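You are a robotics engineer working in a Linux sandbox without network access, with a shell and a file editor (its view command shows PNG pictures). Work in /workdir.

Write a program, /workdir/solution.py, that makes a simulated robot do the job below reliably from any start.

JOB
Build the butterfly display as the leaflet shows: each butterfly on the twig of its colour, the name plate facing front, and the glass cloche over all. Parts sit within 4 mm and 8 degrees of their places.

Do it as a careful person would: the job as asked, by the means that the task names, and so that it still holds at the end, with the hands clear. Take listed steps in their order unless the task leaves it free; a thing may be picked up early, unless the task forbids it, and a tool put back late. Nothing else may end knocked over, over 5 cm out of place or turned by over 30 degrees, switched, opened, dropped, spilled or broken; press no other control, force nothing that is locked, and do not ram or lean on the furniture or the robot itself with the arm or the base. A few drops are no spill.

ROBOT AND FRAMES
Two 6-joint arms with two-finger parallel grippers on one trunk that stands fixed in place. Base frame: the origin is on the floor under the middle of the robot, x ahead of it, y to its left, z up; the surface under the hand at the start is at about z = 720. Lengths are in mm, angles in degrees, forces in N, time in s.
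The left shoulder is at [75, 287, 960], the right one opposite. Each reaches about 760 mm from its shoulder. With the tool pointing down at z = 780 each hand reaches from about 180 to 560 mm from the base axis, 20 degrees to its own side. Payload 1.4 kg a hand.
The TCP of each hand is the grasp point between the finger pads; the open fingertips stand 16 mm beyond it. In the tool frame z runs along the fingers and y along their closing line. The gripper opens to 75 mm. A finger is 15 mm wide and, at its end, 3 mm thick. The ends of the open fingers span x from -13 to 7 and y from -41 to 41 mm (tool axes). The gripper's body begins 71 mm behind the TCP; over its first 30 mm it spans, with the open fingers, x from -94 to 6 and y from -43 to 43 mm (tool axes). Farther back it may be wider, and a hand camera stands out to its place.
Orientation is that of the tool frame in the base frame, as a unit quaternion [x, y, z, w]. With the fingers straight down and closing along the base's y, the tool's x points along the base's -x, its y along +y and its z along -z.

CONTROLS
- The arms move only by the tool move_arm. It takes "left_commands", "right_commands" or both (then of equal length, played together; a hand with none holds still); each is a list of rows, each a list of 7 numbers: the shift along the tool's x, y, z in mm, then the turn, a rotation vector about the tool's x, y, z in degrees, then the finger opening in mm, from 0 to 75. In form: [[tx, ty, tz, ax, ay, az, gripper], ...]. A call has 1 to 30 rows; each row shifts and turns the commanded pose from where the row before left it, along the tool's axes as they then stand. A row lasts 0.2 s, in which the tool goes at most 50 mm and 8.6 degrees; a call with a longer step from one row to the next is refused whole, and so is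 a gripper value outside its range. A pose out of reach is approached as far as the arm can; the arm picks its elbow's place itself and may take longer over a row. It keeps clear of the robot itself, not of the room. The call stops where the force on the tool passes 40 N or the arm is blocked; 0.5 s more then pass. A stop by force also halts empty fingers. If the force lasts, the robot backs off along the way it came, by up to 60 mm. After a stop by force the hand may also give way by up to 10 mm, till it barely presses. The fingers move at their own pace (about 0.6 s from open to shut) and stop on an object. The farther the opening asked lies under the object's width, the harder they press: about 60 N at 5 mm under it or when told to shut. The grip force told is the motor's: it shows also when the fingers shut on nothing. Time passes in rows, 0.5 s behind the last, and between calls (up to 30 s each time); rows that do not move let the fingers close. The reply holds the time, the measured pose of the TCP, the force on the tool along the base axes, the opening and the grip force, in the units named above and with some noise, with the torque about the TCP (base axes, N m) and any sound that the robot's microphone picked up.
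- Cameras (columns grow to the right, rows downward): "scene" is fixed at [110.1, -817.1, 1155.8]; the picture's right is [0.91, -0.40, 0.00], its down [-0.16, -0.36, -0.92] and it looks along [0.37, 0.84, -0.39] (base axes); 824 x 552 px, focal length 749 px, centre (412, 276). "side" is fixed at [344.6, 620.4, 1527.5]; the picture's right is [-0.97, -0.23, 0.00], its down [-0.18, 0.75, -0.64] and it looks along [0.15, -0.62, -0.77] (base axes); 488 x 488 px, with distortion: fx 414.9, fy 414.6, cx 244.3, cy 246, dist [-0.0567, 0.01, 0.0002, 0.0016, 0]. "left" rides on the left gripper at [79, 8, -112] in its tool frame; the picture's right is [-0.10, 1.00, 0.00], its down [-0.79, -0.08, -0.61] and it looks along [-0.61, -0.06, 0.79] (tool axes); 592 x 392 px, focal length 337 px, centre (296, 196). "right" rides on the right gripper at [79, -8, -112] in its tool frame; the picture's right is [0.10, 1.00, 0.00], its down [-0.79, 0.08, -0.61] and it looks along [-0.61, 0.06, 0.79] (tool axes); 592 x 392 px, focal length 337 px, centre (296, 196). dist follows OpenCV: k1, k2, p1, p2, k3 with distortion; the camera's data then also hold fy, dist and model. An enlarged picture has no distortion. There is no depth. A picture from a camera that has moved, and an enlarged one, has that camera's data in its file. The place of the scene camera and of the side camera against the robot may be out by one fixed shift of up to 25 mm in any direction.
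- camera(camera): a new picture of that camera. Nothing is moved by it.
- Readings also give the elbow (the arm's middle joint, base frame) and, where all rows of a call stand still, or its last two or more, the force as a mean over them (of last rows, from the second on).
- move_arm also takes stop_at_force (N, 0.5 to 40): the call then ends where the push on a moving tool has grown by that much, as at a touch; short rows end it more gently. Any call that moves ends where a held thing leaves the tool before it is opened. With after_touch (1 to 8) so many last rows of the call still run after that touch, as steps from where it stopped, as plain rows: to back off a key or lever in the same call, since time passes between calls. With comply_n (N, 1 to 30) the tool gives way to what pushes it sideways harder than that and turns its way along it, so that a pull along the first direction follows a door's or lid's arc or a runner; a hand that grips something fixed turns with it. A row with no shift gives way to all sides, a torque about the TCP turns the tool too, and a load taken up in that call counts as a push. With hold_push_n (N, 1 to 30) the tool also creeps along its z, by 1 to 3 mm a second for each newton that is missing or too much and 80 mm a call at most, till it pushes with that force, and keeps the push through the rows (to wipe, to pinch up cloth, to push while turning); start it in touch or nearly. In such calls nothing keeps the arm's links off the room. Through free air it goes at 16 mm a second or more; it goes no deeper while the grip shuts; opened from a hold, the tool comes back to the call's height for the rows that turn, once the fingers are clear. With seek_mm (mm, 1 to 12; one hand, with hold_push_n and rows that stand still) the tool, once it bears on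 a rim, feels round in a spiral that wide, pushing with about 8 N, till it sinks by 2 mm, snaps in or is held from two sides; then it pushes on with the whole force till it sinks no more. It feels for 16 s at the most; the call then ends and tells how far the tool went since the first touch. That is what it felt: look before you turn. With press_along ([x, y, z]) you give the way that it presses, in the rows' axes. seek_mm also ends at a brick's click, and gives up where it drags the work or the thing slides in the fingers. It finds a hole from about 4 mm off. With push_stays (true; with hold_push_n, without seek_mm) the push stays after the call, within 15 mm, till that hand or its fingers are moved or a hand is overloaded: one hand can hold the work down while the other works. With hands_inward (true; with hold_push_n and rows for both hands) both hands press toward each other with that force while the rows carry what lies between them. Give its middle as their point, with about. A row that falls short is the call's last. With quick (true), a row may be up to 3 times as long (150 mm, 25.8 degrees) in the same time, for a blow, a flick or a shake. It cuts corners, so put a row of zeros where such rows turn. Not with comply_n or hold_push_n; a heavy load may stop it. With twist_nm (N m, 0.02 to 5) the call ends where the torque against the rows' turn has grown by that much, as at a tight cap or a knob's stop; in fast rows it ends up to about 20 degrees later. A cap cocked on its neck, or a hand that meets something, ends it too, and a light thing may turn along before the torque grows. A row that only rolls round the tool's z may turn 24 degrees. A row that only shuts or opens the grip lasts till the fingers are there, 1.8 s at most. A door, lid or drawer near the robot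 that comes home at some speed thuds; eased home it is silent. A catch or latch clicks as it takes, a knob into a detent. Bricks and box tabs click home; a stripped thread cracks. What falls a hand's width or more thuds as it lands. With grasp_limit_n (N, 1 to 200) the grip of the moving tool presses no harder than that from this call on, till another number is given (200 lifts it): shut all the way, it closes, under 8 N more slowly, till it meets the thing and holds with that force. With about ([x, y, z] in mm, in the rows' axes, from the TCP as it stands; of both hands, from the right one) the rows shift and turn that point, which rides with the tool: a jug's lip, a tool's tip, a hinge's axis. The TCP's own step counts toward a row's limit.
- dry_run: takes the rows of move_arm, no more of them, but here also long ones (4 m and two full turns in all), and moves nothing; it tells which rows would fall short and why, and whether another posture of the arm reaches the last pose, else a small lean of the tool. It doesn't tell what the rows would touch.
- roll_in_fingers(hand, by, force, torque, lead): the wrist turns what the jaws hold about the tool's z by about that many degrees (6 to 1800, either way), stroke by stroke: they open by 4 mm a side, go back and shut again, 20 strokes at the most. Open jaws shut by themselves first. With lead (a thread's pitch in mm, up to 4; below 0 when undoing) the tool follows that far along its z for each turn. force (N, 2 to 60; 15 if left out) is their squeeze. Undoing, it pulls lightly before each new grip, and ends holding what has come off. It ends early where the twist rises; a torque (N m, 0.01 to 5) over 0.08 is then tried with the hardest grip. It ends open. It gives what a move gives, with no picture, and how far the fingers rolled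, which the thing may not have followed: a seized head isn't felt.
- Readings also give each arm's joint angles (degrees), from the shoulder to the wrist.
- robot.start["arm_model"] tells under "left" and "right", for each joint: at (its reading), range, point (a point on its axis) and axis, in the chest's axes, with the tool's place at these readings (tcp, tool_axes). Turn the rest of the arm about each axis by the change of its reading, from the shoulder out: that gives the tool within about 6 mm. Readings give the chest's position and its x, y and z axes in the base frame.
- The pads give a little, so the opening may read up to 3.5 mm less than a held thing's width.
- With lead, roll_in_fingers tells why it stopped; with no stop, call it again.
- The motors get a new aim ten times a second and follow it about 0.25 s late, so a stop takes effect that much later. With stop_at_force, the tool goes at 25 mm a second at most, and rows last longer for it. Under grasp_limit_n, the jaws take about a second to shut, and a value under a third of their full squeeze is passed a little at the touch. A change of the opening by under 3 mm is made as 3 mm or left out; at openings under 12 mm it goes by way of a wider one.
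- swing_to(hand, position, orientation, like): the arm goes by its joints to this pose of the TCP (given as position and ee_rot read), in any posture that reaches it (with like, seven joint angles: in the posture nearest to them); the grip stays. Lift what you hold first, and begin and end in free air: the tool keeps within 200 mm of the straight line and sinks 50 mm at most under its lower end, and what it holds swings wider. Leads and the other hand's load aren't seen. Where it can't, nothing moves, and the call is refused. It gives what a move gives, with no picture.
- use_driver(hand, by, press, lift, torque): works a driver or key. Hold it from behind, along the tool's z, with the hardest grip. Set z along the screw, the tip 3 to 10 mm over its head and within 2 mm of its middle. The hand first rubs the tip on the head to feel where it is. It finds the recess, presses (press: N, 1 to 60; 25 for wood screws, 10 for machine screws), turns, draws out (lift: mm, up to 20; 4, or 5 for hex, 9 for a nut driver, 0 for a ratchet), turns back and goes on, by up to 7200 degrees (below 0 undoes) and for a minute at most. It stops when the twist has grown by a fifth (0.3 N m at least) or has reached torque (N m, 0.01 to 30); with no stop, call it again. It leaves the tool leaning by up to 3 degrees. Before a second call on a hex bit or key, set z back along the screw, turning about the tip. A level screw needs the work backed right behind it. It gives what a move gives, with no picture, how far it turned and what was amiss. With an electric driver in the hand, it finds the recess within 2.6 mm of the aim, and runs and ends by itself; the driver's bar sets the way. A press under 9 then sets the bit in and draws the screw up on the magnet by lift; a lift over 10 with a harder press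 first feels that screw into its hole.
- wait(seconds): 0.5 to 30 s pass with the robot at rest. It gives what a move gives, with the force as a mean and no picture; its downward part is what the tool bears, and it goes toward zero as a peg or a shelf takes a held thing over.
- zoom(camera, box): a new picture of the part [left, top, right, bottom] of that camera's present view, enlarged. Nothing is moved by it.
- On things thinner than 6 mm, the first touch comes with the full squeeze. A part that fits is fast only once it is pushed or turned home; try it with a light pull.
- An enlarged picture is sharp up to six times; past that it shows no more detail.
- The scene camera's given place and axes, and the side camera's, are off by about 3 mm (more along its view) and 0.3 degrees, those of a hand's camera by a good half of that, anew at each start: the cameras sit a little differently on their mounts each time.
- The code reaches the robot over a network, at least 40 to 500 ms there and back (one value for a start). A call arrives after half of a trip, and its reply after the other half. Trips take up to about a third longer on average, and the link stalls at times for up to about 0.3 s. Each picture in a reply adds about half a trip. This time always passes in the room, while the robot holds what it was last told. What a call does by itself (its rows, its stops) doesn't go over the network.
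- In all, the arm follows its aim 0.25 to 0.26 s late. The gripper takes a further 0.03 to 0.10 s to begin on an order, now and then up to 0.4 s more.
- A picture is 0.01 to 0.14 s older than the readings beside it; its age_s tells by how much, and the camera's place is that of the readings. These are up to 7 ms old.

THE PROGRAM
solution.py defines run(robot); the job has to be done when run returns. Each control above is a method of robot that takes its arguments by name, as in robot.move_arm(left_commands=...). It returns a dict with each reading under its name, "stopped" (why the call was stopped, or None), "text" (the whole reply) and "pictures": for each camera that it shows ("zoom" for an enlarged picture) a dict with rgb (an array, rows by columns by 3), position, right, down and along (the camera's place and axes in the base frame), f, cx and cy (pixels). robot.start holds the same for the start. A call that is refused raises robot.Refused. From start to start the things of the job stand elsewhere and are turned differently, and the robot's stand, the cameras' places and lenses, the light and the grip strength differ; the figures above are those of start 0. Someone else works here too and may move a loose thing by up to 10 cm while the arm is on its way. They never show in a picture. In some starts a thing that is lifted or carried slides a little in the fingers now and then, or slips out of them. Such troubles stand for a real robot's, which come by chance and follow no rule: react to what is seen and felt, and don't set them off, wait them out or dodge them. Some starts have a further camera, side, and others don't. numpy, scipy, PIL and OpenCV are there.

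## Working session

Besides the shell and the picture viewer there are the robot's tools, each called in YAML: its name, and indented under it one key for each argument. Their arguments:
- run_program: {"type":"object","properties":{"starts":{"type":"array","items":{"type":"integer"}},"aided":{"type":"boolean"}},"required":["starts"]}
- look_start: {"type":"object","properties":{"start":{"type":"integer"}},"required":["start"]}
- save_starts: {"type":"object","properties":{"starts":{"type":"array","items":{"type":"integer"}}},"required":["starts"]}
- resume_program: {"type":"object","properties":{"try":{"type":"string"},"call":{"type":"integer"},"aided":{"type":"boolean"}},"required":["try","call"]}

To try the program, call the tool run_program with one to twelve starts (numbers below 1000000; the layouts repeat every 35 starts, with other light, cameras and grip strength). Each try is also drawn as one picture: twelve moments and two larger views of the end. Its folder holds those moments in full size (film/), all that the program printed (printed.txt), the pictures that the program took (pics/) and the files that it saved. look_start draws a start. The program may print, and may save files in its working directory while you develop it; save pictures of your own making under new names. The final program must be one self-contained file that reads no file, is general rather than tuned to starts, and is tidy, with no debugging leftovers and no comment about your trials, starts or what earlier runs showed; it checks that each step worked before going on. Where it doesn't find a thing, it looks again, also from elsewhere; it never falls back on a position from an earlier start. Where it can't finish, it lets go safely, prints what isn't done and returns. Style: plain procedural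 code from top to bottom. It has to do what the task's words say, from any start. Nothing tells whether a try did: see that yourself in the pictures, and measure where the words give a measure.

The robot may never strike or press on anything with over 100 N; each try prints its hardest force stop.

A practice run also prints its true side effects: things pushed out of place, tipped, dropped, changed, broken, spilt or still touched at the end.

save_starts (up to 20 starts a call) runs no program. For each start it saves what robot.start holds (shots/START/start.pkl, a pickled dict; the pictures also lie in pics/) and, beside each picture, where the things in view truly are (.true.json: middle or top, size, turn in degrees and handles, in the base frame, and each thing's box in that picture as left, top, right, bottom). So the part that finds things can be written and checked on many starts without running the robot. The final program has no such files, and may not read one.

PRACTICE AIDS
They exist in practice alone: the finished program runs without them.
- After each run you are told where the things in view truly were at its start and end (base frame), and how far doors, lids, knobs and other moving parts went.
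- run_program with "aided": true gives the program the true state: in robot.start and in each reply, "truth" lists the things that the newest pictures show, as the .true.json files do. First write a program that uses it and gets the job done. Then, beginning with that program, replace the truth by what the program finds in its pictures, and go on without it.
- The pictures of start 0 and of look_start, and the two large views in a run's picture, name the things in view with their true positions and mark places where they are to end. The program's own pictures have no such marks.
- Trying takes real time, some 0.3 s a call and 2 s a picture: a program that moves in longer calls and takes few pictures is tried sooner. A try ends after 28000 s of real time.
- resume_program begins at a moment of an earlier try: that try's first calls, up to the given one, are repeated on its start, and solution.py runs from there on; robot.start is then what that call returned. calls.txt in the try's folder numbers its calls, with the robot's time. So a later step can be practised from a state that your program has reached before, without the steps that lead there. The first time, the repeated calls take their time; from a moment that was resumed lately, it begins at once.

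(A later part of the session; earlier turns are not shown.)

```bash
cd /workdir && cat src/a_geometry.py src/b_shapes.py
```

```text
"""Builds the butterfly display: ornaments and name plate, lower branch, four
butterflies, upper branch, five butterflies, glass cloche.

Lengths are in mm and angles in degrees. Poses are 4x4 matrices in the table
frame: its origin is the middle of the moss as first seen, x points away from
the name plate's slot and z up.
"""
import itertools

import cv2
import numpy as np
from scipy.spatial import ConvexHull
from scipy.spatial.transform import Rotation

HANDS = ("left", "right")
OTHER = {"left": "right", "right": "left"}
UP = np.array([0.0, 0.0, 1.0])
MOSS_HEIGHT, TRAY, TABLE = 765.0, -36.0, -45.0


class Trouble(Exception):
    """A step did not work; the text says how."""


# ---------------------------------------------------------------- geometry

def turn(vector):
    return Rotation.from_rotvec(np.radians(vector)).as_matrix()


def turn_of(matrix):
    return np.degrees(Rotation.from_matrix(matrix[..., :3, :3]).as_rotvec())


def frame(rotation=np.eye(3), position=(0, 0, 0)):
    rotation, position = np.asarray(rotation), np.asarray(position)
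    shape = np.broadcast_shapes(rotation.shape[:-2], position.shape[:-1])
    pose = np.zeros(shape + (4, 4))
    pose[..., :3, :3], pose[..., :3, 3], pose[..., 3, 3] = rotation, position, 1
    return pose


def shift(*position):
    return frame(position=position if len(position) == 3 else position[0])


def spin(axis, angle):
    """Pose turned about coordinate axis 0, 1 or 2; angle may be an array."""
    angle = np.radians(angle)
    pose = np.tile(np.eye(4), np.shape(angle) + (1, 1))
    a, b = (axis + 1) % 3, (axis + 2) % 3
    pose[..., a, a] = pose[..., b, b] = np.cos(angle)
    pose[..., b, a] = np.sin(angle)
    pose[..., a, b] = -np.sin(angle)
    return pose


def twist(vector):
    return frame(turn(vector[3:6]), vector[:3])


def inv(pose):
    return np.linalg.inv(pose)


def apply(pose, points):
    return np.asarray(points, float) @ pose[:3, :3].T + pose[:3, 3]


def norm(vectors):
    return np.linalg.norm(vectors, axis=-1)


def unit(vectors):
    return vectors / np.maximum(norm(vectors), 1e-9)[..., None]


def tilt_of(pose):
    return np.degrees(np.arccos(np.clip(pose[..., 2, 2], -1, 1)))


def heading(vector):
    return np.degrees(np.arctan2(vector[1], vector[0]))


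def wrap(angle):
    return (angle + 180) % 360 - 180


def swing(start, end):
    """The least rotation that takes one direction to another."""
    axis = np.cross(start, end) + [1e-9, 0, 0]
    angle = np.degrees(np.arctan2(norm(axis), np.sum(start * end, axis=-1)))
    return turn(unit(axis) * angle[..., None])


def between(start, end, share):
    rotation = start[:3, :3] @ turn(turn_of(inv(start) @ end) * share)
    return frame(rotation, start[:3, 3] + share * (end[:3, 3] - start[:3, 3]))


def pointing(yaw, pitch=0.0, roll=0.0):
    """Tool axes with the fingers down, then pitched toward the heading yaw."""
    return spin(2, yaw) @ spin(1, -np.asarray(pitch)) @ spin(0, roll) @ spin(1, 180)


def least_squares(residuals, start, rounds, soft):
    """Gauss-Newton fit that discounts residuals beyond soft after two rounds."""
    values = np.array(start, float)
    for index in range(rounds):
        now = residuals(values)
        slopes = np.array([(residuals(values + step) - now) * 1e3
                           for step in np.eye(len(values)) * 1e-3])
        weights = 1 / (1 + (now / soft) ** 2 * (index > 1))
        values -= np.linalg.solve(slopes * weights @ slopes.T, slopes @ (weights * now))
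    return values


# -------------------------------------------------------------- kinematics

SHOULDER = {"left": (60, 300, 960.1), "right": (60, -300, 960.1)}
WRIST_TO_TOOL = shift(166.3, 0, -44) @ spin(1, 90)
JOINT_LOW = np.array([-110, -88, 2, -88, -88, -118])
JOINT_HIGH = np.array([110, 118, 175, 88, 88, 118])
LINK_MASSES = ((1, 1.5, (0, 0, 132)), (2, 1.0, (122, 0, 30)), (3, 0.45, (74, 0, 40)),
               (4, 0.4, (35, 0, 0)), (6, 0.6, (-40, 0, -90)))
JOINT_FLEX = np.array([0, 0.04, 0.02, 0.36, 0.7, 0])
JOINT_PLAY = np.array([0, 0.1, 0, 0.08, 0.08, 0.04])
FIRST_JOINT_PLAY = 0.1


def links(hand, joints):
    """Frames of the six links and of the tool, in the robot's frame."""
    q = np.moveaxis(np.asarray(joints, float), -1, 0)
    steps = [shift(SHOULDER[hand]) @ spin(2, q[0]), shift(20, 0, 0) @ spin(1, q[1]),
             shift(0, 0, 264) @ spin(1, q[2] - 90), shift(245, 0, 60) @ spin(1, q[3]),
             shift(74, 0, 0) @ spin(2, q[4]), spin(0, q[5]), WRIST_TO_TOOL]
    return list(itertools.accumulate(steps, np.matmul))


def joints_for(hand, poses):
    """Elbow-up joint angles for tool poses in the robot's frame; NaN beyond reach."""
    wrist = poses @ inv(WRIST_TO_TOOL)
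    x, y, z = np.moveaxis(wrist[..., :3, 3] - SHOULDER[hand], -1, 0)
    first = np.degrees(np.arctan2(y, x))
    local = spin(2, -first) @ wrist
    fifth = np.degrees(np.arcsin(np.clip(local[..., 1, 0], -1, 1)))
    sixth = np.degrees(np.arctan2(-local[..., 1, 2], local[..., 1, 1]))
    dip = np.arctan2(-local[..., 2, 0], local[..., 0, 0])
    dip = np.where(dip < -np.pi / 2, dip + 2 * np.pi, dip)
    out, up = np.hypot(x, y) - 20 - 74 * np.cos(dip), z + 74 * np.sin(dip)
    span, forearm = np.hypot(out, up), np.hypot(245, 60)
    with np.errstate(invalid="ignore"):
        at_shoulder = np.arccos((264 ** 2 + span ** 2 - forearm ** 2) / (2 * 264 * span))
        at_elbow = np.arccos((264 ** 2 + forearm ** 2 - span ** 2) / (2 * 264 * forearm))
    second = np.degrees(np.arctan2(out, up) - at_shoulder)
    third = 180 - np.degrees(at_elbow - np.arctan2(60, 245))
    fourth = np.degrees(dip) - second - third + 90
    return np.stack([first, second, third, fourth, fifth, sixth], axis=-1)


def joint_room(joints):
    """Degrees to the nearest joint limit; the elbow ends where the arm is straight."""
    room = np.minimum(joints - JOINT_LOW, JOINT_HIGH - joints).min(axis=-1)
    return np.nan_to_num(np.minimum(room, (joints[..., 2] - 24) / 2), nan=-99)


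def sag(hand, joints, load):
    """How far the links hang below the motors' angles under their weight and a load (kg)."""
    frames = links(hand, joints)
    torques = np.zeros(np.shape(joints))
    for link, mass, middle in LINK_MASSES + ((6, load, (0, 0, 0)),):
        place = frames[link] @ np.r_[middle, 1]
        for joint, axis in enumerate((2, 1, 1, 1, 2, 0)[:link + 1]):
            arm, way = place - frames[joint][..., 3], frames[joint][..., axis]
            lever = arm[..., 0] * way[..., 1] - arm[..., 1] * way[..., 0]
            torques[..., joint] += lever * mass * 0.00981
    return JOINT_FLEX * torques + JOINT_PLAY * np.tanh(torques / 0.05)


def true_tool(arm, joints):
    """Where the tool truly is in the table frame at these motor angles."""
    bent = joints + arm["offsets"] + sag(arm["hand"], joints, arm["load"])
    bent[..., 0] += arm["play"]
    return arm["mount"] @ links(arm["hand"], bent)[-1]


def rough_joints(arm, poses):
    return joints_for(arm["hand"], inv(arm["mount"]) @ poses) - arm["offsets"]


def motor_joints(arm, pose):
    """The motor angles that bring the tool to this pose of the table frame."""
    joints = rough_joints(arm, pose)
    joints[0] -= arm["play"]
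    return joints - sag(arm["hand"], joints, arm["load"])


# ------------------------------------------------------------------ shapes

def thinned(points, spacing):
    """Indices of about one point for each cube of that size."""
    return np.unique(np.round(points[:, :3] / spacing), axis=0, return_index=True)[1]


def solid(points, colour=None, spacing=2.0, rough=0.0):
    """A convex piece with its planes and with samples of its edges and its skin.

    rough tells by how many mm the real outline may differ from the piece's.
    """
    hull = ConvexHull(points)
    edges, skin = [], []
    for face, corners in enumerate(hull.simplices):
        normal, (a, b, c) = hull.equations[face, :3], hull.points[corners]
        count = int(max(norm(b - a), norm(c - a)) / spacing * 1.5) + 2
        u, v = np.array(np.triu_indices(count + 1)) / count
        spots = a + np.outer(u, b - a) + np.outer(1 - v, c - a)
        skin.append(np.c_[spots, np.tile(normal, (len(spots), 1))])
        for corner, other in enumerate(hull.neighbors[face]):
            beside = hull.equations[other, :3]
            if other > face and normal @ beside < 0.9999:
                start, end = hull.points[np.delete(corners, corner)]
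                count = int(norm(end - start) / spacing) + 1
                edges += [np.r_[start + (end - start) * share, unit(end - start), normal, beside]
                          for share in (np.arange(count) + 0.5) / count]
    skin, corners = np.concatenate(skin), hull.points[hull.vertices]
    return dict(planes=np.unique(hull.equations.round(4), axis=0), corners=corners,
                low=corners.min(axis=0), high=corners.max(axis=0), colour=colour, rough=rough,
                edges=np.array(edges), skin=skin[thinned(skin, spacing)])


def ring(radius, height, at=(0, 0), sides=24):
    angles = np.arange(sides) * 2 * np.pi / sides
    return np.c_[at[0] + radius * np.cos(angles), at[1] + radius * np.sin(angles),
                 np.full(sides, height)]


def lathe(profile, colour=None, at=(0, 0), sides=24, spacing=2.0, rough=0.0):
    """A round piece from (radius, height) pairs."""
    return solid(np.concatenate([ring(*step, at, sides) for step in profile]), colour, spacing, rough)


def disc(radius, height, colour, at=(0, 0)):
    return lathe([(radius, height - 0.03), (radius, height + 0.03)], colour, at)


def box(xs, ys, zs, colour=None, spacing=2.0):
    return solid(list(itertools.product(xs, ys, zs)), colour, spacing)


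def prism(outline, heights, colour):
    return solid([(*corner, height) for corner in outline for height in heights], colour)


def depth_in(piece, points):
    """How far points lie inside a piece; below zero they lie outside."""
    return -(points @ piece["planes"][:, :3].T + piece["planes"][:, 3]).max(axis=1)


def shape(pieces):
    """Joins pieces and keeps the samples that no other piece covers."""
    joined = dict(pieces=pieces)
    for kind, cover in (("edges", 0.1), ("skin", 0.01)):
        samples = np.concatenate([piece[kind] for piece in pieces])
        owner = np.repeat(np.arange(len(pieces)), [len(piece[kind]) for piece in pieces])
        bare = np.max([depth_in(piece, samples[:, :3]) for piece in pieces], axis=0) < cover
        joined[kind], joined[kind + "_owner"] = samples[bare], owner[bare]
    joined["colours"] = np.array([piece["colour"] or "" for piece in pieces])
    joined["rough"] = np.array([piece["rough"] if piece["colour"] else np.inf for piece in pieces])
    corners = np.concatenate([piece["corners"] for piece in pieces])
    joined["middle"] = (corners.min(axis=0) + corners.max(axis=0)) / 2
    joined["radius"] = norm(corners - joined["middle"]).max()
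    joined["hull"] = solid(corners[thinned(corners, 3)], spacing=50)
    joined["cloud"] = joined["skin"][thinned(joined["skin"], 2.5 + joined["radius"] / 150), :3]
    return joined


def key_outline(half):
    """The branches' pegs and sockets: a square with two corners cut off."""
    return np.array([(1, 1), (1, -1), (-0.29, -1), (-1, -0.29), (-1, 0.29), (-0.29, 1)]) * half


def polar(radius, angle):
    return radius * np.array([np.cos(np.radians(angle)), np.sin(np.radians(angle))])


LOWER_SLEEVES = {"green": (48, -32, 46.8), "white": (48, 32, 46.8),
                 "orange": (52, -90, 46.8), "blue": (52, 90, 46.8)}
UPPER_SLEEVES = {"purple": (0, 0, 70), "teal": (40, -58, 50.4), "pink": (40, 58, 50.4),
                 "red": (40, -132, 50.4), "yellow": (40, 132, 50.4)}
RINGS = {"fir cone": (-34, -43), "toadstool": (-34, 43), "snail": (-34, 0)}
SLOT_X, TRUNK_X = -59.55, 4.0


def branch_shape(trunk, sleeves):
    pieces = trunk + [prism(key_outline(6.5), (0, 12.5), "wood")]
    for colour, (radius, angle, top) in sleeves.items():
        at = polar(radius, angle)
        pieces += [lathe([(6.1, top - 12), (6.1, top)], colour, at),
                   disc(2.4, top, "hole", at),
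                   lathe([(5.9, top - 15.5), (5.9, top - 12)], None, at, 12)]
        if radius:
            joints = [apply(spin(2, angle) @ shift(out, 0, height) @ spin(1, 70), ring(size, 0, sides=10))
                      for out, height, size in ((8, top - 26, 5.3), (radius / 2 + 3, top - 21.5, 4.5),
                                                (radius, top - 13, 3.4))]
            pieces += [solid(np.r_[joints[0], joints[1]], "twig", 3, 0.8),
                       solid(np.r_[joints[1], joints[2]], "twig", 3, 0.8)]
    return shape(pieces)


def butterfly_shape(colour):
    fore = [(1, 39.4), (1, 41.5), (12.1, 57.2), (15.5, 56.7), (18.7, 55), (21, 52.2), (22.2, 48.5),
            (21.8, 45), (20.3, 41.8), (17.8, 39.3)]
    hind = [(1, 41), (2.6, 28.5), (6.5, 27.4), (10.3, 28.3), (13.3, 30.5), (15.2, 33.7), (15.4, 37),
            (14.3, 41)]
    patch = [(2, 36), (4, 30.5), (9, 31), (16.5, 43), (17, 49), (11, 52.5), (2, 41.5)]
    pieces = [lathe([(6, 12), (6, 21.5), (2.7, 25.5)], "brown"),
              lathe([(1.3, 0), (2, 3), (2, 12.5)], "pin", sides=12, spacing=1),
              lathe([(0.9, 25), (1.7, 43), (1.1, 48.3)], "black", sides=8, rough=0.2)]
    for side in (-1, 1):
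        for corners, half, shade, rough in ((fore, 0.35, "wing", 0.4), (hind, 0.2, "wing", 0.4),
                                            (patch, 0.4, colour, np.inf)):
            corners = [(x, side * y, z) for y, z in corners for x in (-half, half)]
            pieces.append(solid(corners, shade, rough=rough))
    return shape(pieces)


def ornament_shape(*pieces):
    return shape([*pieces, lathe([(1.6, 0), (3, 3.5), (3, 8.5)], "wood", sides=16, spacing=1)])


def base_shape():
    pieces = [lathe([(73.1, 0), (76, -12)], "moss", sides=90, spacing=6),
              lathe([(100, TRAY), (100, -20), (93, -4)], "mahogany", sides=36, spacing=4, rough=np.inf),
              box((SLOT_X - 3, SLOT_X + 3), (-28.5, 28.5), (-0.03, 0.03), "hole"),
              box((TRUNK_X - 6.9, TRUNK_X + 6.9), (-6.9, 6.9), (-0.03, 0.03), "hole")]
    for at, colour in zip(RINGS.values(), ("brown", "red", "yellow")):
        pieces += [disc(6.16, 0.15, colour, at), disc(3.27, 0.18, "hole", at)]
    return shape(pieces)


def tray_shape():
    """The tray's rim, with the racks and stands that are fixed on it."""
    racks = [((x - 11, x + 11), (y - 95, y + 95), -20) for x, y in RACKS]
    stands = [((x - 20, x + 20), (y - 20, y + 20), -20) for x, y in STANDS.values()]
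    rest = [((-152, -128), (-37, 37), -23), ((-111, -89), (265, 415), -22)]
    rims = [((x, x + 6), (-436, 442), -30) for x in (-168, 130)]
    rims += [((-168, 136), (y, y + 6), -30) for y in (-436, 436)]
    return shape([box(xs, ys, (TRAY - 1, top), "wood", 3) for xs, ys, top in racks + stands + rest + rims])


RACKS = ((55, -215), (-20, -260), (-95, -305))
STANDS = {"lower branch": (-85, 190), "upper branch": (75, 180)}
SHAPES = {
    "base": base_shape(),
    "tray": tray_shape(),
    "fir cone": ornament_shape(lathe([(5, 8), (9.3, 14), (10.3, 21), (9.5, 28), (6.3, 37), (1.5, 44)],
                                     "brown", rough=0.7)),
    "toadstool": ornament_shape(lathe([(12.5, 30), (12.3, 33), (9.8, 37), (5, 40), (1, 41)], "red"),
                                lathe([(6.8, 8), (5.4, 30.5)], "stem")),
    "snail": ornament_shape(lathe([(5.5, 13.5), (8.4, 16), (9.2, 19), (8.2, 22), (1.2, 31)], "shell",
                                  rough=1.2),
                            lathe([(6, 8), (6, 12.5)], "olive")),
    "name plate": shape([box((-2.5, 2.5), (-28, 28), (0, 29), "black"),
                         box((-2.53, -2.47), (-25, 25), (10, 27), "gold")]),
    "lower branch": branch_shape([lathe([(14.3, 12), (13.8, 38), (12.8, 64)], "bark", spacing=3, rough=0.3),
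                                  disc(12.7, 64, "wood"),
                                  prism(key_outline(6.9), (64, 64.06), "hole")], LOWER_SLEEVES),
    "upper branch": branch_shape([lathe([(12.8, 12), (10.8, 33), (8.3, 54.5)], "bark", spacing=3, rough=0.4)],
                                 UPPER_SLEEVES),
    "cloche": shape([lathe([(7, 190), (13, 195), (13, 207), (6, 212.5)], "glass"),
                     lathe([(83, 0), (83, 128), (77, 149), (59, 167), (32, 179), (5, 183)], None,
                           sides=36, spacing=5)]),
    **{colour + " butterfly": butterfly_shape(colour) for colour in (*LOWER_SLEEVES, *UPPER_SLEEVES)},
}


def finger_pieces(side):
    """One finger with its slide, shut, in the tool's frame."""
    cuts = [(16, -6, 3), (0, -22, 8), (-30, -50, 21), (-57, -96, 28), (-85, -96, 28)]
    return [solid([(x, side * y, z) for z, back, thick in cuts[first:last]
                   for x in (back, 6.5) for y in (0, thick)], spacing=8)
            for first, last in ((0, 2), (1, 3), (2, 4), (3, 5))]


FINGERS = {side: finger_pieces(side) for side in (-1, 1)}
PALM = [box((-96, 7), (-45, 45), (-100, -68), spacing=12),
        lathe([(30, -85), (30, -195)], at=(-43, 0), sides=10, spacing=12),
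        box((62, 104), (-28, 28), (-143, -96), spacing=12),
        box((-20, 70), (-14, 14), (-133, -107), spacing=12)]
ARM_PIECES = {2: box((-35, 280), (-38, 38), (-20, 95), spacing=16),
              3: box((-35, 110), (-38, 38), (-35, 75), spacing=16)}


def hand_pieces(opening):
    """The gripper's pieces, each with its place in the tool's frame."""
    fingers = [(piece, shift(0, side * opening / 2, 0)) for side in FINGERS for piece in FINGERS[side]]
    return fingers + [(piece, np.eye(4)) for piece in PALM]


def arm_pieces(arm, joints, opening):
    """The pieces of a whole arm, each with its place in the table frame."""
    frames = links(arm["hand"], joints + arm["offsets"])
    tool = true_tool(arm, joints)
    return ([(piece, tool @ place) for piece, place in hand_pieces(opening)]
            + [(piece, arm["mount"] @ frames[link]) for link, piece in ARM_PIECES.items()])


def placed_pieces(name, pose):
    return [(piece, pose) for piece in SHAPES[name]["pieces"]]
```

```bash
cd /workdir && cat src/c_vision.py
```

```text
# ------------------------------------------------------------------ vision

# hue, half width of hue, least and most saturation, least and most brightness
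COLOURS = {
    "moss": (76, 18, 0.40, 0.85, 0.15, 0.9), "green": (115, 22, 0.45, 1, 0.15, 1),
    "teal": (175, 20, 0.40, 1, 0.12, 1), "blue": (227, 16, 0.50, 1, 0.15, 1),
    "purple": (273, 18, 0.38, 1, 0.12, 1), "pink": (340, 14, 0.25, 0.62, 0.3, 1),
    "red": (0, 8, 0.64, 1, 0.15, 1), "orange": (24, 7, 0.78, 1, 0.33, 1),
    "yellow": (46, 8, 0.68, 1, 0.25, 1), "gold": (38, 7, 0.65, 1, 0.2, 0.85),
    "olive": (42, 10, 0.45, 0.8, 0.12, 0.6), "brown": (20, 8, 0.55, 0.92, 0.08, 0.62),
    "bark": (24, 8, 0.33, 0.62, 0.1, 0.55), "twig": (24, 8, 0.33, 0.62, 0.1, 0.55),
    "wood": (29, 7, 0.38, 0.75, 0.25, 1), "white": (30, 180, 0, 0.24, 0.5, 1),
    "stem": (35, 25, 0.08, 0.42, 0.2, 1), "pin": (30, 180, 0, 0.4, 0.1, 1),
    "shell": (41, 7, 0.6, 0.95, 0.25, 1), "mahogany": (12, 10, 0.4, 0.85, 0.08, 0.6),
    "wing": (30, 180, 0, 0.45, 0, 0.5),
    "black": (30, 180, 0, 1, 0, 0.2), "glass": (110, 60, 0.04, 0.35, 0.25, 0.95),
}


def picture_from(shot, pose, balance, blockers):
    rgb = cv2.GaussianBlur(shot["rgb"].astype(np.float32), (0, 0), 0.8) * np.float32(balance / 255)
    return dict(rgb=rgb, log=np.log(rgb + 0.04), pose=pose, f=shot["f"], blockers=blockers,
                centre=np.array([shot["cx"], shot["cy"]]) - 0.5, maps={})


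def project(picture, points):
    local = (points - picture["pose"][:3, 3]) @ picture["pose"][:3, :3]
    return local[..., :2] / np.maximum(local[..., 2:], 1) * picture["f"] + picture["centre"]


def rays(picture, pixels):
    flat = (np.asarray(pixels) - picture["centre"]) / picture["f"]
    return unit(np.c_[flat, np.ones(len(flat))] @ picture["pose"][:3, :3].T)


def inside(picture, pixels, border=2):
    size = np.array(picture["rgb"].shape[1::-1])
    return ((pixels > border) & (pixels < size - 1 - border)).all(axis=-1)


def sample(image, pixels):
    """The image's values at an array of rows by columns of pixel positions."""
    return cv2.remap(image, pixels.astype(np.float32), None, cv2.INTER_LINEAR,
                     borderMode=cv2.BORDER_REPLICATE)


def likeness(picture, colour, blur=0):
    """For each pixel, from 0 to 1, how well it matches a colour."""
    maps = picture["maps"]
    if (colour, blur) not in maps:
        if blur:
            maps[colour, blur] = cv2.blur(likeness(picture, colour), (2 * blur + 1, 2 * blur + 1))
        else:
            hue, saturation, value = cv2.split(cv2.cvtColor(picture["rgb"], cv2.COLOR_RGB2HSV))
            middle, width, pale, deep, dark, bright = COLOURS[colour]
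            misses = [(np.abs(wrap(hue - middle)) - width) / (0.5 * width), (pale - saturation) / 0.08,
                      (saturation - deep) / 0.08, (dark - value) / 0.07, (np.minimum(value, 1) - bright) / 0.12]
            maps[colour, blur] = np.clip(1 - np.max(misses, axis=0), 0, 1)
    return maps[colour, blur]


def hidden(eye, points, blockers):
    """Which points cannot be seen from the eye because of (piece, pose) blockers."""
    blocked = np.zeros(len(points), bool)
    for piece, pose in blockers:
        local, origin = (points - pose[:3, 3]) @ pose[:3, :3], (eye - pose[:3, 3]) @ pose[:3, :3]
        middle = (piece["low"] + piece["high"]) / 2
        near = norm(np.cross(unit(local - origin), middle - origin)) < norm(piece["high"] - middle)
        near = np.flatnonzero(near & ~blocked)
        if len(near):
            normals, offsets = piece["planes"][:, :3], piece["planes"][:, 3] + 0.25
            start, end = local[near] @ normals.T + offsets, normals @ origin + offsets
            share = start / (start - end + 1e-9)
            enters = np.where(start > 0, np.where(end > 0, 2, share), 0).max(axis=1)
            leaves = np.where((start <= 0) & (end > 0), share, 1).min(axis=1)
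            blocked[near] = enters < leaves
    return blocked


def outline(picture, name, pose, blockers):
    """The visible silhouette samples of a shape's pieces: place, tangent, outward, piece."""
    model, eye = SHAPES[name], picture["pose"][:3, 3]
    edges, owners = model["edges"], model["edges_owner"]
    view = apply(inv(pose), eye) - edges[:, :3]
    first, second = np.sum(edges[:, 6:9] * view, axis=1), np.sum(edges[:, 9:] * view, axis=1)
    keep = np.flatnonzero((first * second < 0) & np.isfinite(model["rough"][owners]))
    keep = keep[inside(picture, project(picture, apply(pose, edges[keep, :3])))]
    keep = keep[~hidden(eye, apply(pose, edges[keep, :3]),
                        placed_pieces(name, pose) + blockers + picture["blockers"])]
    outward = edges[keep, 6:9] * np.abs(second[keep, None]) + edges[keep, 9:] * np.abs(first[keep, None])
    return edges[keep, :3], edges[keep, 3:6], unit(outward), owners[keep]


def find_edges(picture, points, tangents, outward, colours, reach):
    """Searches across each silhouette sample, reach mm each way, for the edge in the picture.

    Gives the normals of the planes through the eye and those edges, and their strengths.
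    """
    eye, pixels = picture["pose"][:3, 3], project(picture, points)
    across = np.cross(tangents, points - eye)
    across = unit(across * np.sign(np.sum(across * outward, axis=1))[:, None])
    normals = unit(project(picture, points + 0.05 * across) - pixels)
    spans = np.clip(reach * picture["f"] / norm(points - eye), 2, 40)[:, None]
    steps = np.arange(-int(spans.max()) - 4, int(spans.max()) + 5)
    line = pixels[:, None] + steps[:, None] * normals[:, None]
    profile = sample(picture["log"], line)
    change = profile[:, 4:-2] - profile[:, 2:-4]
    grey = change.mean(axis=2)
    contrast = np.hypot(grey, 1.5 * norm(change - grey[..., None]))
    strength = np.zeros_like(contrast)
    for colour in set(colours):
        rows = colours == colour
        if colour == "hole":
            contrast[rows] = np.maximum(grey[rows], 0)
            match = 1.0
        else:
            like = sample(likeness(picture, colour), line[rows])
            match = (0.2 + 0.8 * np.maximum(like[:, :-6], like[:, 1:-5])) * (1 - 0.6 * like[:, 6:])
        strength[rows] = match * contrast[rows] / (contrast[rows] + 0.15)
    before, at, after = contrast[:, :-2], contrast[:, 1:-1], contrast[:, 2:]
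    strength = strength[:, 1:-1] * ((at >= before) & (at > after))
    strength *= np.abs(steps[4:-4]) <= spans
    best = np.arange(len(points)), (strength * (1 - 0.4 * (steps[4:-4] / spans) ** 2)).argmax(axis=1)
    fine = (before - after)[best] / np.minimum(2 * (before - 2 * at + after)[best], -1e-6)
    found = pixels + (steps[4:-4][best[1]] + np.clip(fine, -0.5, 0.5))[:, None] * normals
    planes = unit(np.cross(rays(picture, found), tangents))
    return planes, strength[best] * inside(picture, found)


def moved(pose, step, centre):
    """The pose shifted and turned about a centre; step holds mm and degrees, table axes."""
    rotation = turn(step[..., 3:])
    return frame(rotation, centre - (rotation @ centre[..., None])[..., 0] + step[..., :3]) @ pose


def fit_edges(pictures, bodies, blockers=(), reaches=(2.5, 1.5, 0.8, 0.6), slack=(0.7, 0.12)):
    """Fits the bodies' poses, and the cameras' within their slack, to the edges seen.

    A body holds name, pose and doubt (mm, degrees). It gets the new pose, and as
    support the share of its outline that was found. Gives the cameras' poses and
    the information matrix.
    """
    pictures = [dict(picture) for picture in pictures]
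    movers = bodies + pictures
    doubts = [body["doubt"] for body in bodies] + [slack] * len(pictures)
    prior = np.concatenate([np.repeat(doubt, 3) for doubt in doubts]) ** -2.0
    total, outlines = np.zeros(len(prior)), {}
    for index, reach in enumerate(reaches):
        found = {}
        for (i, body), (k, picture) in itertools.product(enumerate(bodies), enumerate(pictures)):
            if index % 2 == 0:
                others = [piece for other in bodies if other is not body
                          for piece in placed_pieces(other["name"], other["pose"])]
                outlines[i, k] = outline(picture, body["name"], body["pose"], others + list(blockers))
            points, tangents, outward, owners = outlines[i, k]
            if len(points) > 3:
                model, axes = SHAPES[body["name"]], body["pose"][:3, :3].T
                planes, strength = find_edges(picture, apply(body["pose"], points), tangents @ axes,
                                              outward @ axes, model["colours"][owners],
                                              reach + model["rough"][owners])
                found[i, len(bodies) + k] = (points, planes @ picture["pose"][:3, :3], strength,
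                                             model["rough"][owners])
        for _ in range(3):
            centres = [apply(body["pose"], SHAPES[body["name"]]["middle"]) for body in bodies]
            centres += [picture["pose"][:3, 3] for picture in pictures]
            matrix, vector, counts = np.diag(prior), prior * total, np.zeros((len(bodies), 2))
            for (i, k), (points, planes, strength, rough) in found.items():
                points, planes = apply(movers[i]["pose"], points), planes @ movers[k]["pose"][:3, :3].T
                misses = np.sum(planes * (points - centres[k]), axis=1)
                grain = 0.2 + rough + 0.5 * norm(centres[i] - centres[k]) / movers[k]["f"]
                weights = strength / (1 + (misses / np.maximum(0.3 * reach, 0.6 * grain)) ** 2) / grain ** 2
                slopes = np.zeros((len(points), len(prior)))
                for mover, sign in ((i, 1), (k, -1)):
                    slopes[:, 6 * mover:6 * mover + 6] = sign * np.c_[
                        planes, np.radians(np.cross(points - centres[mover], planes))]
                matrix, vector = matrix + slopes.T * weights @ slopes, vector + slopes.T @ (weights * misses)
                counts[i] += np.sum((strength > 0.15) & (np.abs(misses) < 1.5 * grain)), len(points)
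            step = -np.linalg.solve(matrix, vector)
            total += step
            for mover, part, centre in zip(movers, step.reshape(-1, 6), centres):
                mover["pose"] = moved(mover["pose"], part, centre)
    for body, (good, count) in zip(bodies, counts):
        body["support"] = good / (count + 10)
    return [picture["pose"] for picture in pictures], matrix


def telling_spots(model):
    """Skin samples, about as many of each piece with a telling colour: place, normal, weight."""
    chosen = []
    for index, piece in enumerate(model["pieces"]):
        if piece["colour"] not in UNTELLING:
            own = np.flatnonzero(model["skin_owner"] == index)
            chosen += list(RANDOM.permutation(own)[:60 if index == 0 else 24])
    return np.c_[model["skin"][chosen], np.ones(len(chosen))], model["colours"][model["skin_owner"][chosen]]


RANDOM = np.random.default_rng(0)
UNTELLING = (None, "hole", "pin", "twig", "wing")
SPOTS = {name: telling_spots(model) for name, model in SHAPES.items()}


def spots_in_sight(picture, name, pose, blockers):
    """The spots that are in sight, and some beside the outline that count against a colour."""
    (spots, colours), eye = SPOTS[name], picture["pose"][:3, 3]
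    seen = ~hidden(eye, apply(pose, spots[:, :3]), placed_pieces(name, pose) + blockers + picture["blockers"])
    points, tangents, outward, owners = outline(picture, name, pose, blockers)
    shades, view = SHAPES[name]["colours"][owners], unit(apply(inv(pose), eye) - points)
    beside = points + 2 * unit(outward - view * np.sum(outward * view, axis=1)[:, None])
    halo = RANDOM.permutation(np.flatnonzero(~np.isin(shades, UNTELLING[1:])))[:seen.sum() // 2]
    return (np.r_[spots[seen], np.c_[beside, view, -np.ones(len(view))][halo]],
            np.r_[colours[seen], shades[halo]])


def colour_scores(pictures, spot_sets, poses, blur):
    """For each pose, up to 1, how well the colours in the pictures agree with the spots."""
    agreed, count, axes = 0, np.full(len(poses), 8.0), np.swapaxes(poses[:, :3, :3], 1, 2)
    for picture, (spots, colours) in zip(pictures, spot_sets):
        points = spots[:, :3] @ axes + poses[:, None, :3, 3]
        view, pixels = picture["pose"][:3, 3] - points, project(picture, points)
        weights = spots[:, 6] * (np.sum(view * (spots[:, 3:6] @ axes), axis=2) > 0) * inside(picture, pixels)
        size = int(blur * picture["f"] / norm(picture["pose"][:3, 3] - poses[0, :3, 3]))
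        for colour in set(colours):
            rows = colours == colour
            agreed = agreed + np.sum(sample(likeness(picture, colour, size), pixels[:, rows])
                                     * weights[:, rows], axis=1)
        count += np.maximum(weights, 0).sum(axis=1)
    return agreed / count


def search(pictures, name, seeds, doubt, blockers=None, rounds=7, count=400):
    """Improves poses by trial: copies the best ones with ever smaller random changes.

    doubt gives the first changes in mm and degrees. With blockers the seeds lie
    close together, and only what is in sight at the first counts. Gives pose and score.
    """
    spot_sets = [SPOTS[name] if blockers is None else spots_in_sight(picture, name, seeds[0], blockers)
                 for picture in pictures]
    poses, spread = np.asarray(seeds), np.repeat(doubt, 6 // len(doubt))
    middle = np.r_[SHAPES[name]["middle"], 1]
    for index in range(rounds + 1):
        scores = colour_scores(pictures, spot_sets, poses, 2.0 if index < 4 else 0.7)
        if blockers is not None:
            strays = np.c_[((poses - seeds[0]) @ middle)[:, :3], turn_of(poses @ inv(seeds[0]))]
            scores -= 0.006 * norm(strays / spread) ** 2
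        best = poses[np.argsort(-scores)[:count // 16]]
        parents = best[RANDOM.integers(len(best), size=count)]
        steps = RANDOM.normal(size=(count, 6)) * spread * 0.7 ** index
        poses = np.concatenate([best, moved(parents, steps, (parents @ middle)[:, :3])])
    return best[0], scores.max()
```

```bash
cd /workdir && cat src/d_motion.py src/e_looking.py src/z_main.py
```

```text
# ------------------------------------------------------------------ motion

REST = np.array([0.0, -8.0, 78.0, 70.0, 0.0, 0.0])
OPEN = 75.0


def reading_of(reply, hand):
    return frame(Rotation.from_quat(reply[hand + "_ee_rot"]).as_matrix(), reply[hand + "_position"])


def camera_of(shot):
    return frame(np.array([shot["right"], shot["down"], shot["along"]]).T, shot["position"])


def new_arm(start, hand):
    reading, shot = reading_of(start, hand), start["pictures"][hand]
    lens = inv(reading) @ camera_of(shot)
    return dict(hand=hand, command=reading, joints=joints_for(hand, reading), play=0.0,
                offsets=np.zeros(6), mount=shift(0, 0, -MOSS_HEIGHT), lens=lens, camera=lens,
                f=shot["f"], centre=np.array([shot["cx"], shot["cy"]]), balance=np.ones(3),
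                size=np.array(shot["rgb"].shape[1::-1]), opening=OPEN, width=start[hand + "_width"],
                holds=None, held=None, load=0.0)


def tool_of(arm):
    return true_tool(arm, arm["joints"])


def send(cell, arm, poses, speed=1.0, **options):
    """Commands a run of poses in the robot's frame; tells whether the call was stopped."""
    rows = []
    for pose in poses:
        step = inv(arm["command"]) @ pose
        count = int(max(norm(step[:3, 3]) / 48, norm(turn_of(step)) / 8.3) / speed) + 1
        for index in range(count):
            row = inv(between(np.eye(4), step, index / count)) @ between(np.eye(4), step, (index + 1) / count)
            rows.append([*map(float, row[:3, 3]), *map(float, turn_of(row)), float(arm["opening"])])
        arm["command"] = pose
    for first in range(0, len(rows), 30):
        reply = cell["robot"].move_arm(**{arm["hand"] + "_commands": rows[first:first + 30]}, **options)
        for hand, each in cell["arms"].items():
            joints = joints_for(hand, reading_of(reply, hand))
            play = np.clip(each["play"] + each["joints"][0] - joints[0], -FIRST_JOINT_PLAY, FIRST_JOINT_PLAY)
            each.update(joints=joints, play=play, width=reply[hand + "_width"])
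        if reply["stopped"]:
            break
    reading = reading_of(reply, arm["hand"])
    lag = inv(reading) @ arm["command"]
    if reply["stopped"] or norm(lag[:3, 3]) > 25 or norm(turn_of(lag)) > 5:
        arm["command"] = reading
    return bool(reply["stopped"])


def set_fingers(cell, arm, opening, **options):
    arm["opening"] = opening
    send(cell, arm, [arm["command"]] * 2, **options)


def nudge(cell, arm, pose, share=1.0, speed=0.5, **options):
    """Moves straight by a share of the way from where the tool is to a pose."""
    joints = joints_for(arm["hand"], arm["command"]) + share * (motor_joints(arm, pose) - arm["joints"])
    if not joint_room(joints) > -3:
        raise Trouble("a pose is out of the %s arm's reach" % arm["hand"])
    return send(cell, arm, [links(arm["hand"], joints)[-1]], speed, **options)


def settle(cell, arm, pose, within=0.8, tries=5):
    """Nudges the tool until the readings put it at a pose."""
    for index in range(tries):
        error = inv(tool_of(arm)) @ pose
        if norm(error[:3, 3]) < within and norm(turn_of(error)) < within + 0.5:
            break
        nudge(cell, arm, pose, 1.0 if index == 0 else 0.8)


def sheet(corner, across, up, spacing=14):
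    """Points over a parallelogram."""
    u, v = (np.linspace(0, 1, int(norm(np.array(side)) / spacing) + 2) for side in (across, up))
    return (np.array(corner) + u[:, None, None] * np.array(across) + v[:, None] * np.array(up)).reshape(-1, 3)


BEAM = np.r_[sheet((160, -485, 825), (0, 970, 0), (0, 0, 70)), sheet((100, -485, 895), (0, 970, 0), (60, 0, 0))]
LEAFLET = sheet((172, -200, TABLE), (0, 800, 0), (120, 0, 280), 20)


def obstacles(cell, arm, without=(), other_arm=True):
    """Points on all that this arm must not touch, highest first; each with a margin."""
    groups = [(apply(arm["mount"], BEAM), 12), (LEAFLET, 8)]
    for name, pose in cell["poses"].items():
        if name not in without:
            groups.append((apply(pose, SHAPES[name]["cloud"]), 4 if name == "cloche" else 0))
    if "cloche" not in cell["poses"] and not any(each["holds"] == "cloche" for each in cell["arms"].values()):
        groups.append((sheet((-60, 180, 178), (230, 0, 0), (0, 340, 0)), 4))
    if other_arm:
        other = cell["arms"][OTHER[arm["hand"]]]
        groups += [(apply(pose, piece["skin"][:, :3]), 15)
                   for piece, pose in carried_pieces(other, other["joints"])]
    cloud = np.concatenate([np.c_[points, np.full(len(points), margin)] for points, margin in groups])
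    return cloud[np.argsort(-cloud[:, 2])].T.copy()


def carried_pieces(arm, joints):
    pieces = arm_pieces(arm, joints, max(arm["width"], arm["opening"]))
    if arm["holds"]:
        pieces.append((SHAPES[arm["holds"]]["hull"], true_tool(arm, joints) @ arm["held"]))
    return pieces


def floor_under(points):
    on_tray = (np.abs(points[..., 0] + 16) < 152) & (np.abs(points[..., 1] - 3) < 439)
    return np.where(on_tray, TRAY - 0.5, TABLE)


def clearance(pieces, cloud, enough, floor=True):
    """The least gap between (piece, pose) pairs and a cloud or the floor, up to enough."""
    least = enough
    for piece, pose in pieces:
        corners = apply(pose, piece["corners"])
        low, high = corners.min(axis=0) - enough - 15, corners.max(axis=0) + enough + 15
        if floor:
            least = min(least, (corners[:, 2] - floor_under(corners)).min())
        near = cloud[:, np.searchsorted(-cloud[2], -high[2]):np.searchsorted(-cloud[2], -low[2])]
        near = near[:, (near[0] > low[0]) & (near[0] < high[0]) & (near[1] > low[1]) & (near[1] < high[1])]
        if near.size:
            local = (near[:3].T - pose[:3, 3]) @ pose[:3, :3]
            least = min(least, -(depth_in(piece, local) + near[3]).max())
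    return least


def leg(arm, start, end, spacing):
    """Joint angles from start to end, so that no part of the hand moves farther between two."""
    count = int(np.abs(end - start) @ (8, 7, 6, 4, 3, 2) / spacing) + 2
    return np.linspace(start, end, count)


def route(arm, goal, cloud):
    """Corners of a way in joint angles that stays clear, lifted as far as it has to be."""
    start = arm["joints"]
    gaps = [clearance(carried_pieces(arm, joints), cloud, 14) - 1 for joints in (start, goal)]

    def is_clear(corners):
        for begin, end in zip(corners, corners[1:]):
            for joints in leg(arm, begin, end, 14):
                ramps = [gap + 0.02 * (np.abs(joints - near) @ (8, 7, 6, 4, 3, 2))
                         for gap, near in zip(gaps, (start, goal))]
                if joint_room(joints) < -2 or clearance(carried_pieces(arm, joints), cloud, 14) < min(13, *ramps):
                    return False
        return True

    def lifted(joints, lift):
        return np.clip(joints + lift * np.array([0, -1, 0, 0.3, 0, 0]), JOINT_LOW + 1, JOINT_HIGH - 1)

    lifts = sorted(itertools.product((0, 6, 12, 20, 30), repeat=2), key=sum)
    ways = [[lifted(start, first), lifted(goal, last)] for first, last in lifts]
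    ways += [[first, REST, last] for first, last in ways]
    ways += [[first, (first + last) / 2 + RANDOM.normal(size=6) * 18, last] for first, last in ways[:25] * 6]
    for way in ways:
        corners = [start] + [joints for joints in way if np.abs(joints - start).max() > 0
                             and np.abs(joints - goal).max() > 0] + [goal]
        if is_clear(corners):
            return corners
    return None


def travel(cell, arm, goal):
    """Takes the arm to these joint angles; the other arm makes way if it has to."""
    corners = route(arm, goal, obstacles(cell, arm))
    other = cell["arms"][OTHER[arm["hand"]]]
    if corners is None and np.abs(other["joints"] - REST).max() > 3 and not other["holds"]:
        away = route(other, REST, obstacles(cell, other))
        if away is not None:
            follow(cell, other, away)
            corners = route(arm, goal, obstacles(cell, arm))
    if corners is None:
        raise Trouble("no clear way for the %s arm" % arm["hand"])
    follow(cell, arm, corners)


def follow(cell, arm, corners):
    poses, speed = [], 0.5 if arm["load"] else 0.95
    for begin, end in zip(corners, corners[1:]):
        fine = links(arm["hand"], np.linspace(begin, end, 40))[-1]
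        steps = inv(fine[:-1]) @ fine[1:]
        rows = np.cumsum(np.r_[0, np.maximum(norm(steps[:, :3, 3]) / 48, norm(turn_of(steps)) / 8.3)]) / speed
        count = int(rows[-1] * 1.03) + 1
        marks = np.r_[0.4, np.arange(1, count + 1) - 0.4, count, count] / count
        shares = np.interp(np.sort(marks) * rows[-1], rows, np.linspace(0, 1, 40))
        poses += list(links(arm["hand"], begin + shares[:, None] * (end - begin))[-1])
    if send(cell, arm, poses[:-1]):
        raise Trouble("the %s arm was stopped on its way" % arm["hand"])


# ----------------------------------------------------------------- looking

def photograph(cell, arm, point, radius):
    """A picture by this hand's camera, enlarged to a ball round a point."""
    local = apply(inv(tool_of(arm) @ arm["camera"]), point)
    half = np.clip(radius * arm["f"] / max(local[2], 1) / arm["size"][1], 1 / 12, 0.5) * arm["size"]
    middle = np.clip(arm["centre"] + arm["f"] * local[:2] / max(local[2], 1), half, arm["size"] - half)
    reply = cell["robot"].zoom(camera=arm["hand"], box=[*map(float, middle - half), *map(float, middle + half)])
    shot = reply["pictures"]["zoom"]
    joints = joints_for(arm["hand"], camera_of(shot) @ inv(arm["lens"]))
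    tool, other = true_tool(arm, joints), cell["arms"][OTHER[arm["hand"]]]
    blockers = [(piece, tool @ place) for piece, place in hand_pieces(arm["width"])[:8]]
    blockers += arm_pieces(other, other["joints"], other["width"])
    picture = picture_from(shot, tool @ arm["camera"], arm["balance"], blockers)
    return dict(picture, joints=joints, play=arm["play"])


def standing_pieces(cell, without=()):
    """The pieces of all things at rest that can hide something."""
    return [piece for name, pose in cell["poses"].items() if name not in (*without, "cloche")
            for piece in placed_pieces(name, pose)]


def viewpoints(arm, point, distances, pitches):
    """Reachable joint angles that show a point beyond the fingertips, with the camera's places."""
    yaw, pitch, distance = (grid.ravel() for grid in
                            np.meshgrid(np.arange(-120, 121, 12.0), pitches, distances))
    tools = pointing(yaw, pitch)
    cameras = tools @ arm["camera"]
    eyes = point - distance[:, None] * (cameras[:, :3, :3] @ unit(np.array([0, -0.3, 1])))
    tools[:, :3, 3] = eyes - cameras[:, :3, 3]
    joints = rough_joints(arm, tools)
    reachable = joint_room(joints) > 4
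    return joints[reachable], eyes[reachable]


def go_to_best(cell, arm, joints, costs, gap=25):
    """Travels to the cheapest of these postures that is clear; gives its index."""
    cloud = obstacles(cell, arm)
    for index in np.argsort(costs):
        if clearance(carried_pieces(arm, joints[index]), cloud, gap) >= gap:
            corners = route(arm, joints[index], cloud)
            if corners is not None:
                follow(cell, arm, corners)
                return index
    raise Trouble("the %s hand finds no place to look from" % arm["hand"])


def look_at(cell, arm, point, radius, count, distances=(240, 300, 360), earlier=()):
    """Pictures of a ball round a point, from directions that differ well."""
    pictures = []
    for _ in range(count):
        joints, eyes = viewpoints(arm, point, distances, (-8, 4, 14, 24))
        costs = np.abs(joints - arm["joints"]).max(axis=1) / 8 + norm(eyes - point) / 12
        for picture in (*earlier, *pictures):
            apart = np.degrees(np.arccos(np.clip(unit(eyes - point) @ unit(picture["pose"][:3, 3] - point), -1, 1)))
            costs += np.maximum(40 - apart, 0) ** 2 / 20
        go_to_best(cell, arm, joints, costs)
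        pictures.append(photograph(cell, arm, point, radius))
    return pictures


def blobs(picture, colour, least):
    """Rays to the patches of a colour, largest first, with their areas in square radians."""
    mask = (likeness(picture, colour, 1) > 0.5).astype(np.uint8)
    _, _, stats, middles = cv2.connectedComponentsWithStats(mask)
    areas = stats[1:, cv2.CC_STAT_AREA] / picture["f"] ** 2
    order = [index for index in np.argsort(-areas) if areas[index] > least]
    return rays(picture, middles[1:][order]), areas[order]


def sight_base(picture, guess, doubt):
    """The base's pose in one picture, with the weights of its six values; None if unsure."""
    for _ in range(3):
        body = dict(name="base", pose=search([picture], "base", [guess], doubt, [])[0], doubt=(20, 10))
        fit_edges([picture], [body], reaches=(5, 4, 3, 2))
        turns = body["pose"] @ spin(2, np.arange(0, 360, 1.5))
        body["pose"] = turns[colour_scores([picture], [SPOTS["base"]], turns, 2).argmax()]
        _, matrix = fit_edges([picture], [body], reaches=(4, 3, 2.5, 1.5, 1, 0.7), slack=(0.4, 0.04))
        if body["support"] > 0.72:
            return body["pose"], np.linalg.cholesky(inv(inv(matrix)[:6, :6])).T
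    return None


def find_base(cell):
    """Looks over the table for the moss and makes the base's frame the table frame."""
    for point, hand in itertools.product(((490, -50, 0), (430, 100, 0), (520, -200, 0)), HANDS[::-1]):
        arm, point = cell["arms"][hand], np.array(point, float)
        joints, eyes = viewpoints(arm, point, (360, 390), (4, 16))
        travel(cell, arm, joints[np.abs(joints - REST).max(axis=1).argmin()])
        picture = photograph(cell, arm, point, 190)
        eye = picture["pose"][:3, 3]
        for ray in blobs(picture, "moss", 0.01)[0][:3]:
            middle = eye - ray * eye[2] / ray[2]
            sighting = sight_base(photograph(cell, arm, middle, 100), shift(middle), (12, 2))
            if sighting:
                base = shift(sighting[0][:2, 3].tolist() + [0]) @ spin(2, heading(sighting[0][:, 0]))
                for each in cell["arms"].values():
                    each["mount"] = inv(base) @ each["mount"]
                cell["poses"].update(base=np.eye(4), tray=np.eye(4))
                return
        travel(cell, arm, REST)
    raise Trouble("the base was not found")


def calibrate(cell, arm):
    """Fits the arm's mounting, joint offsets and camera to pictures of the base."""
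    start, values, sightings, used = dict(arm), np.zeros(18), [], []
    doubts, middle = np.repeat([25, 2, 1.5, 1.5, 1.5, 0.2], 3), SHAPES["base"]["middle"]
    shoulder = shift(SHOULDER[arm["hand"]])

    def tuned(values):
        return dict(mount=start["mount"] @ shoulder @ twist(values[:6]) @ inv(shoulder),
                    offsets=values[6:12], camera=arm["lens"] @ twist(values[12:]))

    def residuals(values):
        joints, play, seen, weights = map(np.array, zip(*sightings))
        trial = dict(arm, play=play, **tuned(values))
        bases = true_tool(trial, joints) @ trial["camera"] @ seen
        errors = np.c_[bases[:, :3, :3] @ middle + bases[:, :3, 3] - middle, turn_of(bases)]
        return np.r_[(weights @ errors[..., None]).ravel(), values / doubts]

    while len(sightings) < 10:
        if len(used) > 18:
            raise Trouble("the %s camera does not see the base well" % arm["hand"])
        early = len(sightings) < 2
        joints, eyes = viewpoints(arm, np.zeros(3), (330, 400) if early else (250, 320, 400), (-8, 4, 16, 28, 38))
        tips = true_tool(arm, joints)[:, 2, 3]
        costs = np.abs(joints - arm["joints"]).max(axis=1) / 8 + 1000 * (tips < (150 if early else 100))
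        if used:
            costs -= np.min([norm((joints - each) * (2, 1, 1, 1, 1, 0.5)) for each in used], axis=0)
        used.append(joints[go_to_best(cell, arm, joints, costs, 50 if early else 25)])
        picture = photograph(cell, arm, np.zeros(3), 130 if early else 95)
        sighting = sight_base(picture, np.eye(4), (15, 2) if len(sightings) < 3 else (5, 1))
        if sighting:
            sightings.append((picture["joints"], picture["play"], inv(picture["pose"]) @ sighting[0], sighting[1]))
            values = least_squares(residuals, values, 4, 2.5)
            arm.update(tuned(values))


def run(robot):
    cell = dict(robot=robot, poses={}, arms={hand: new_arm(robot.start, hand) for hand in HANDS})
    for arm in cell["arms"].values():
        follow(cell, arm, [arm["joints"], REST])
    find_base(cell)
    for hand in HANDS[::-1]:
        calibrate(cell, cell["arms"][hand])
        travel(cell, cell["arms"][hand], REST)
    for hand, point, radius in (("left", (-30, 190, -20), 150), ("left", (-50, 400, -20), 150), ("right", (-60, -110, -10), 150), ("right", (-40, -290, -10), 150)):
        look_at(cell, cell["arms"][hand], np.array(point, float), radius, 3, (360, 420))
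```

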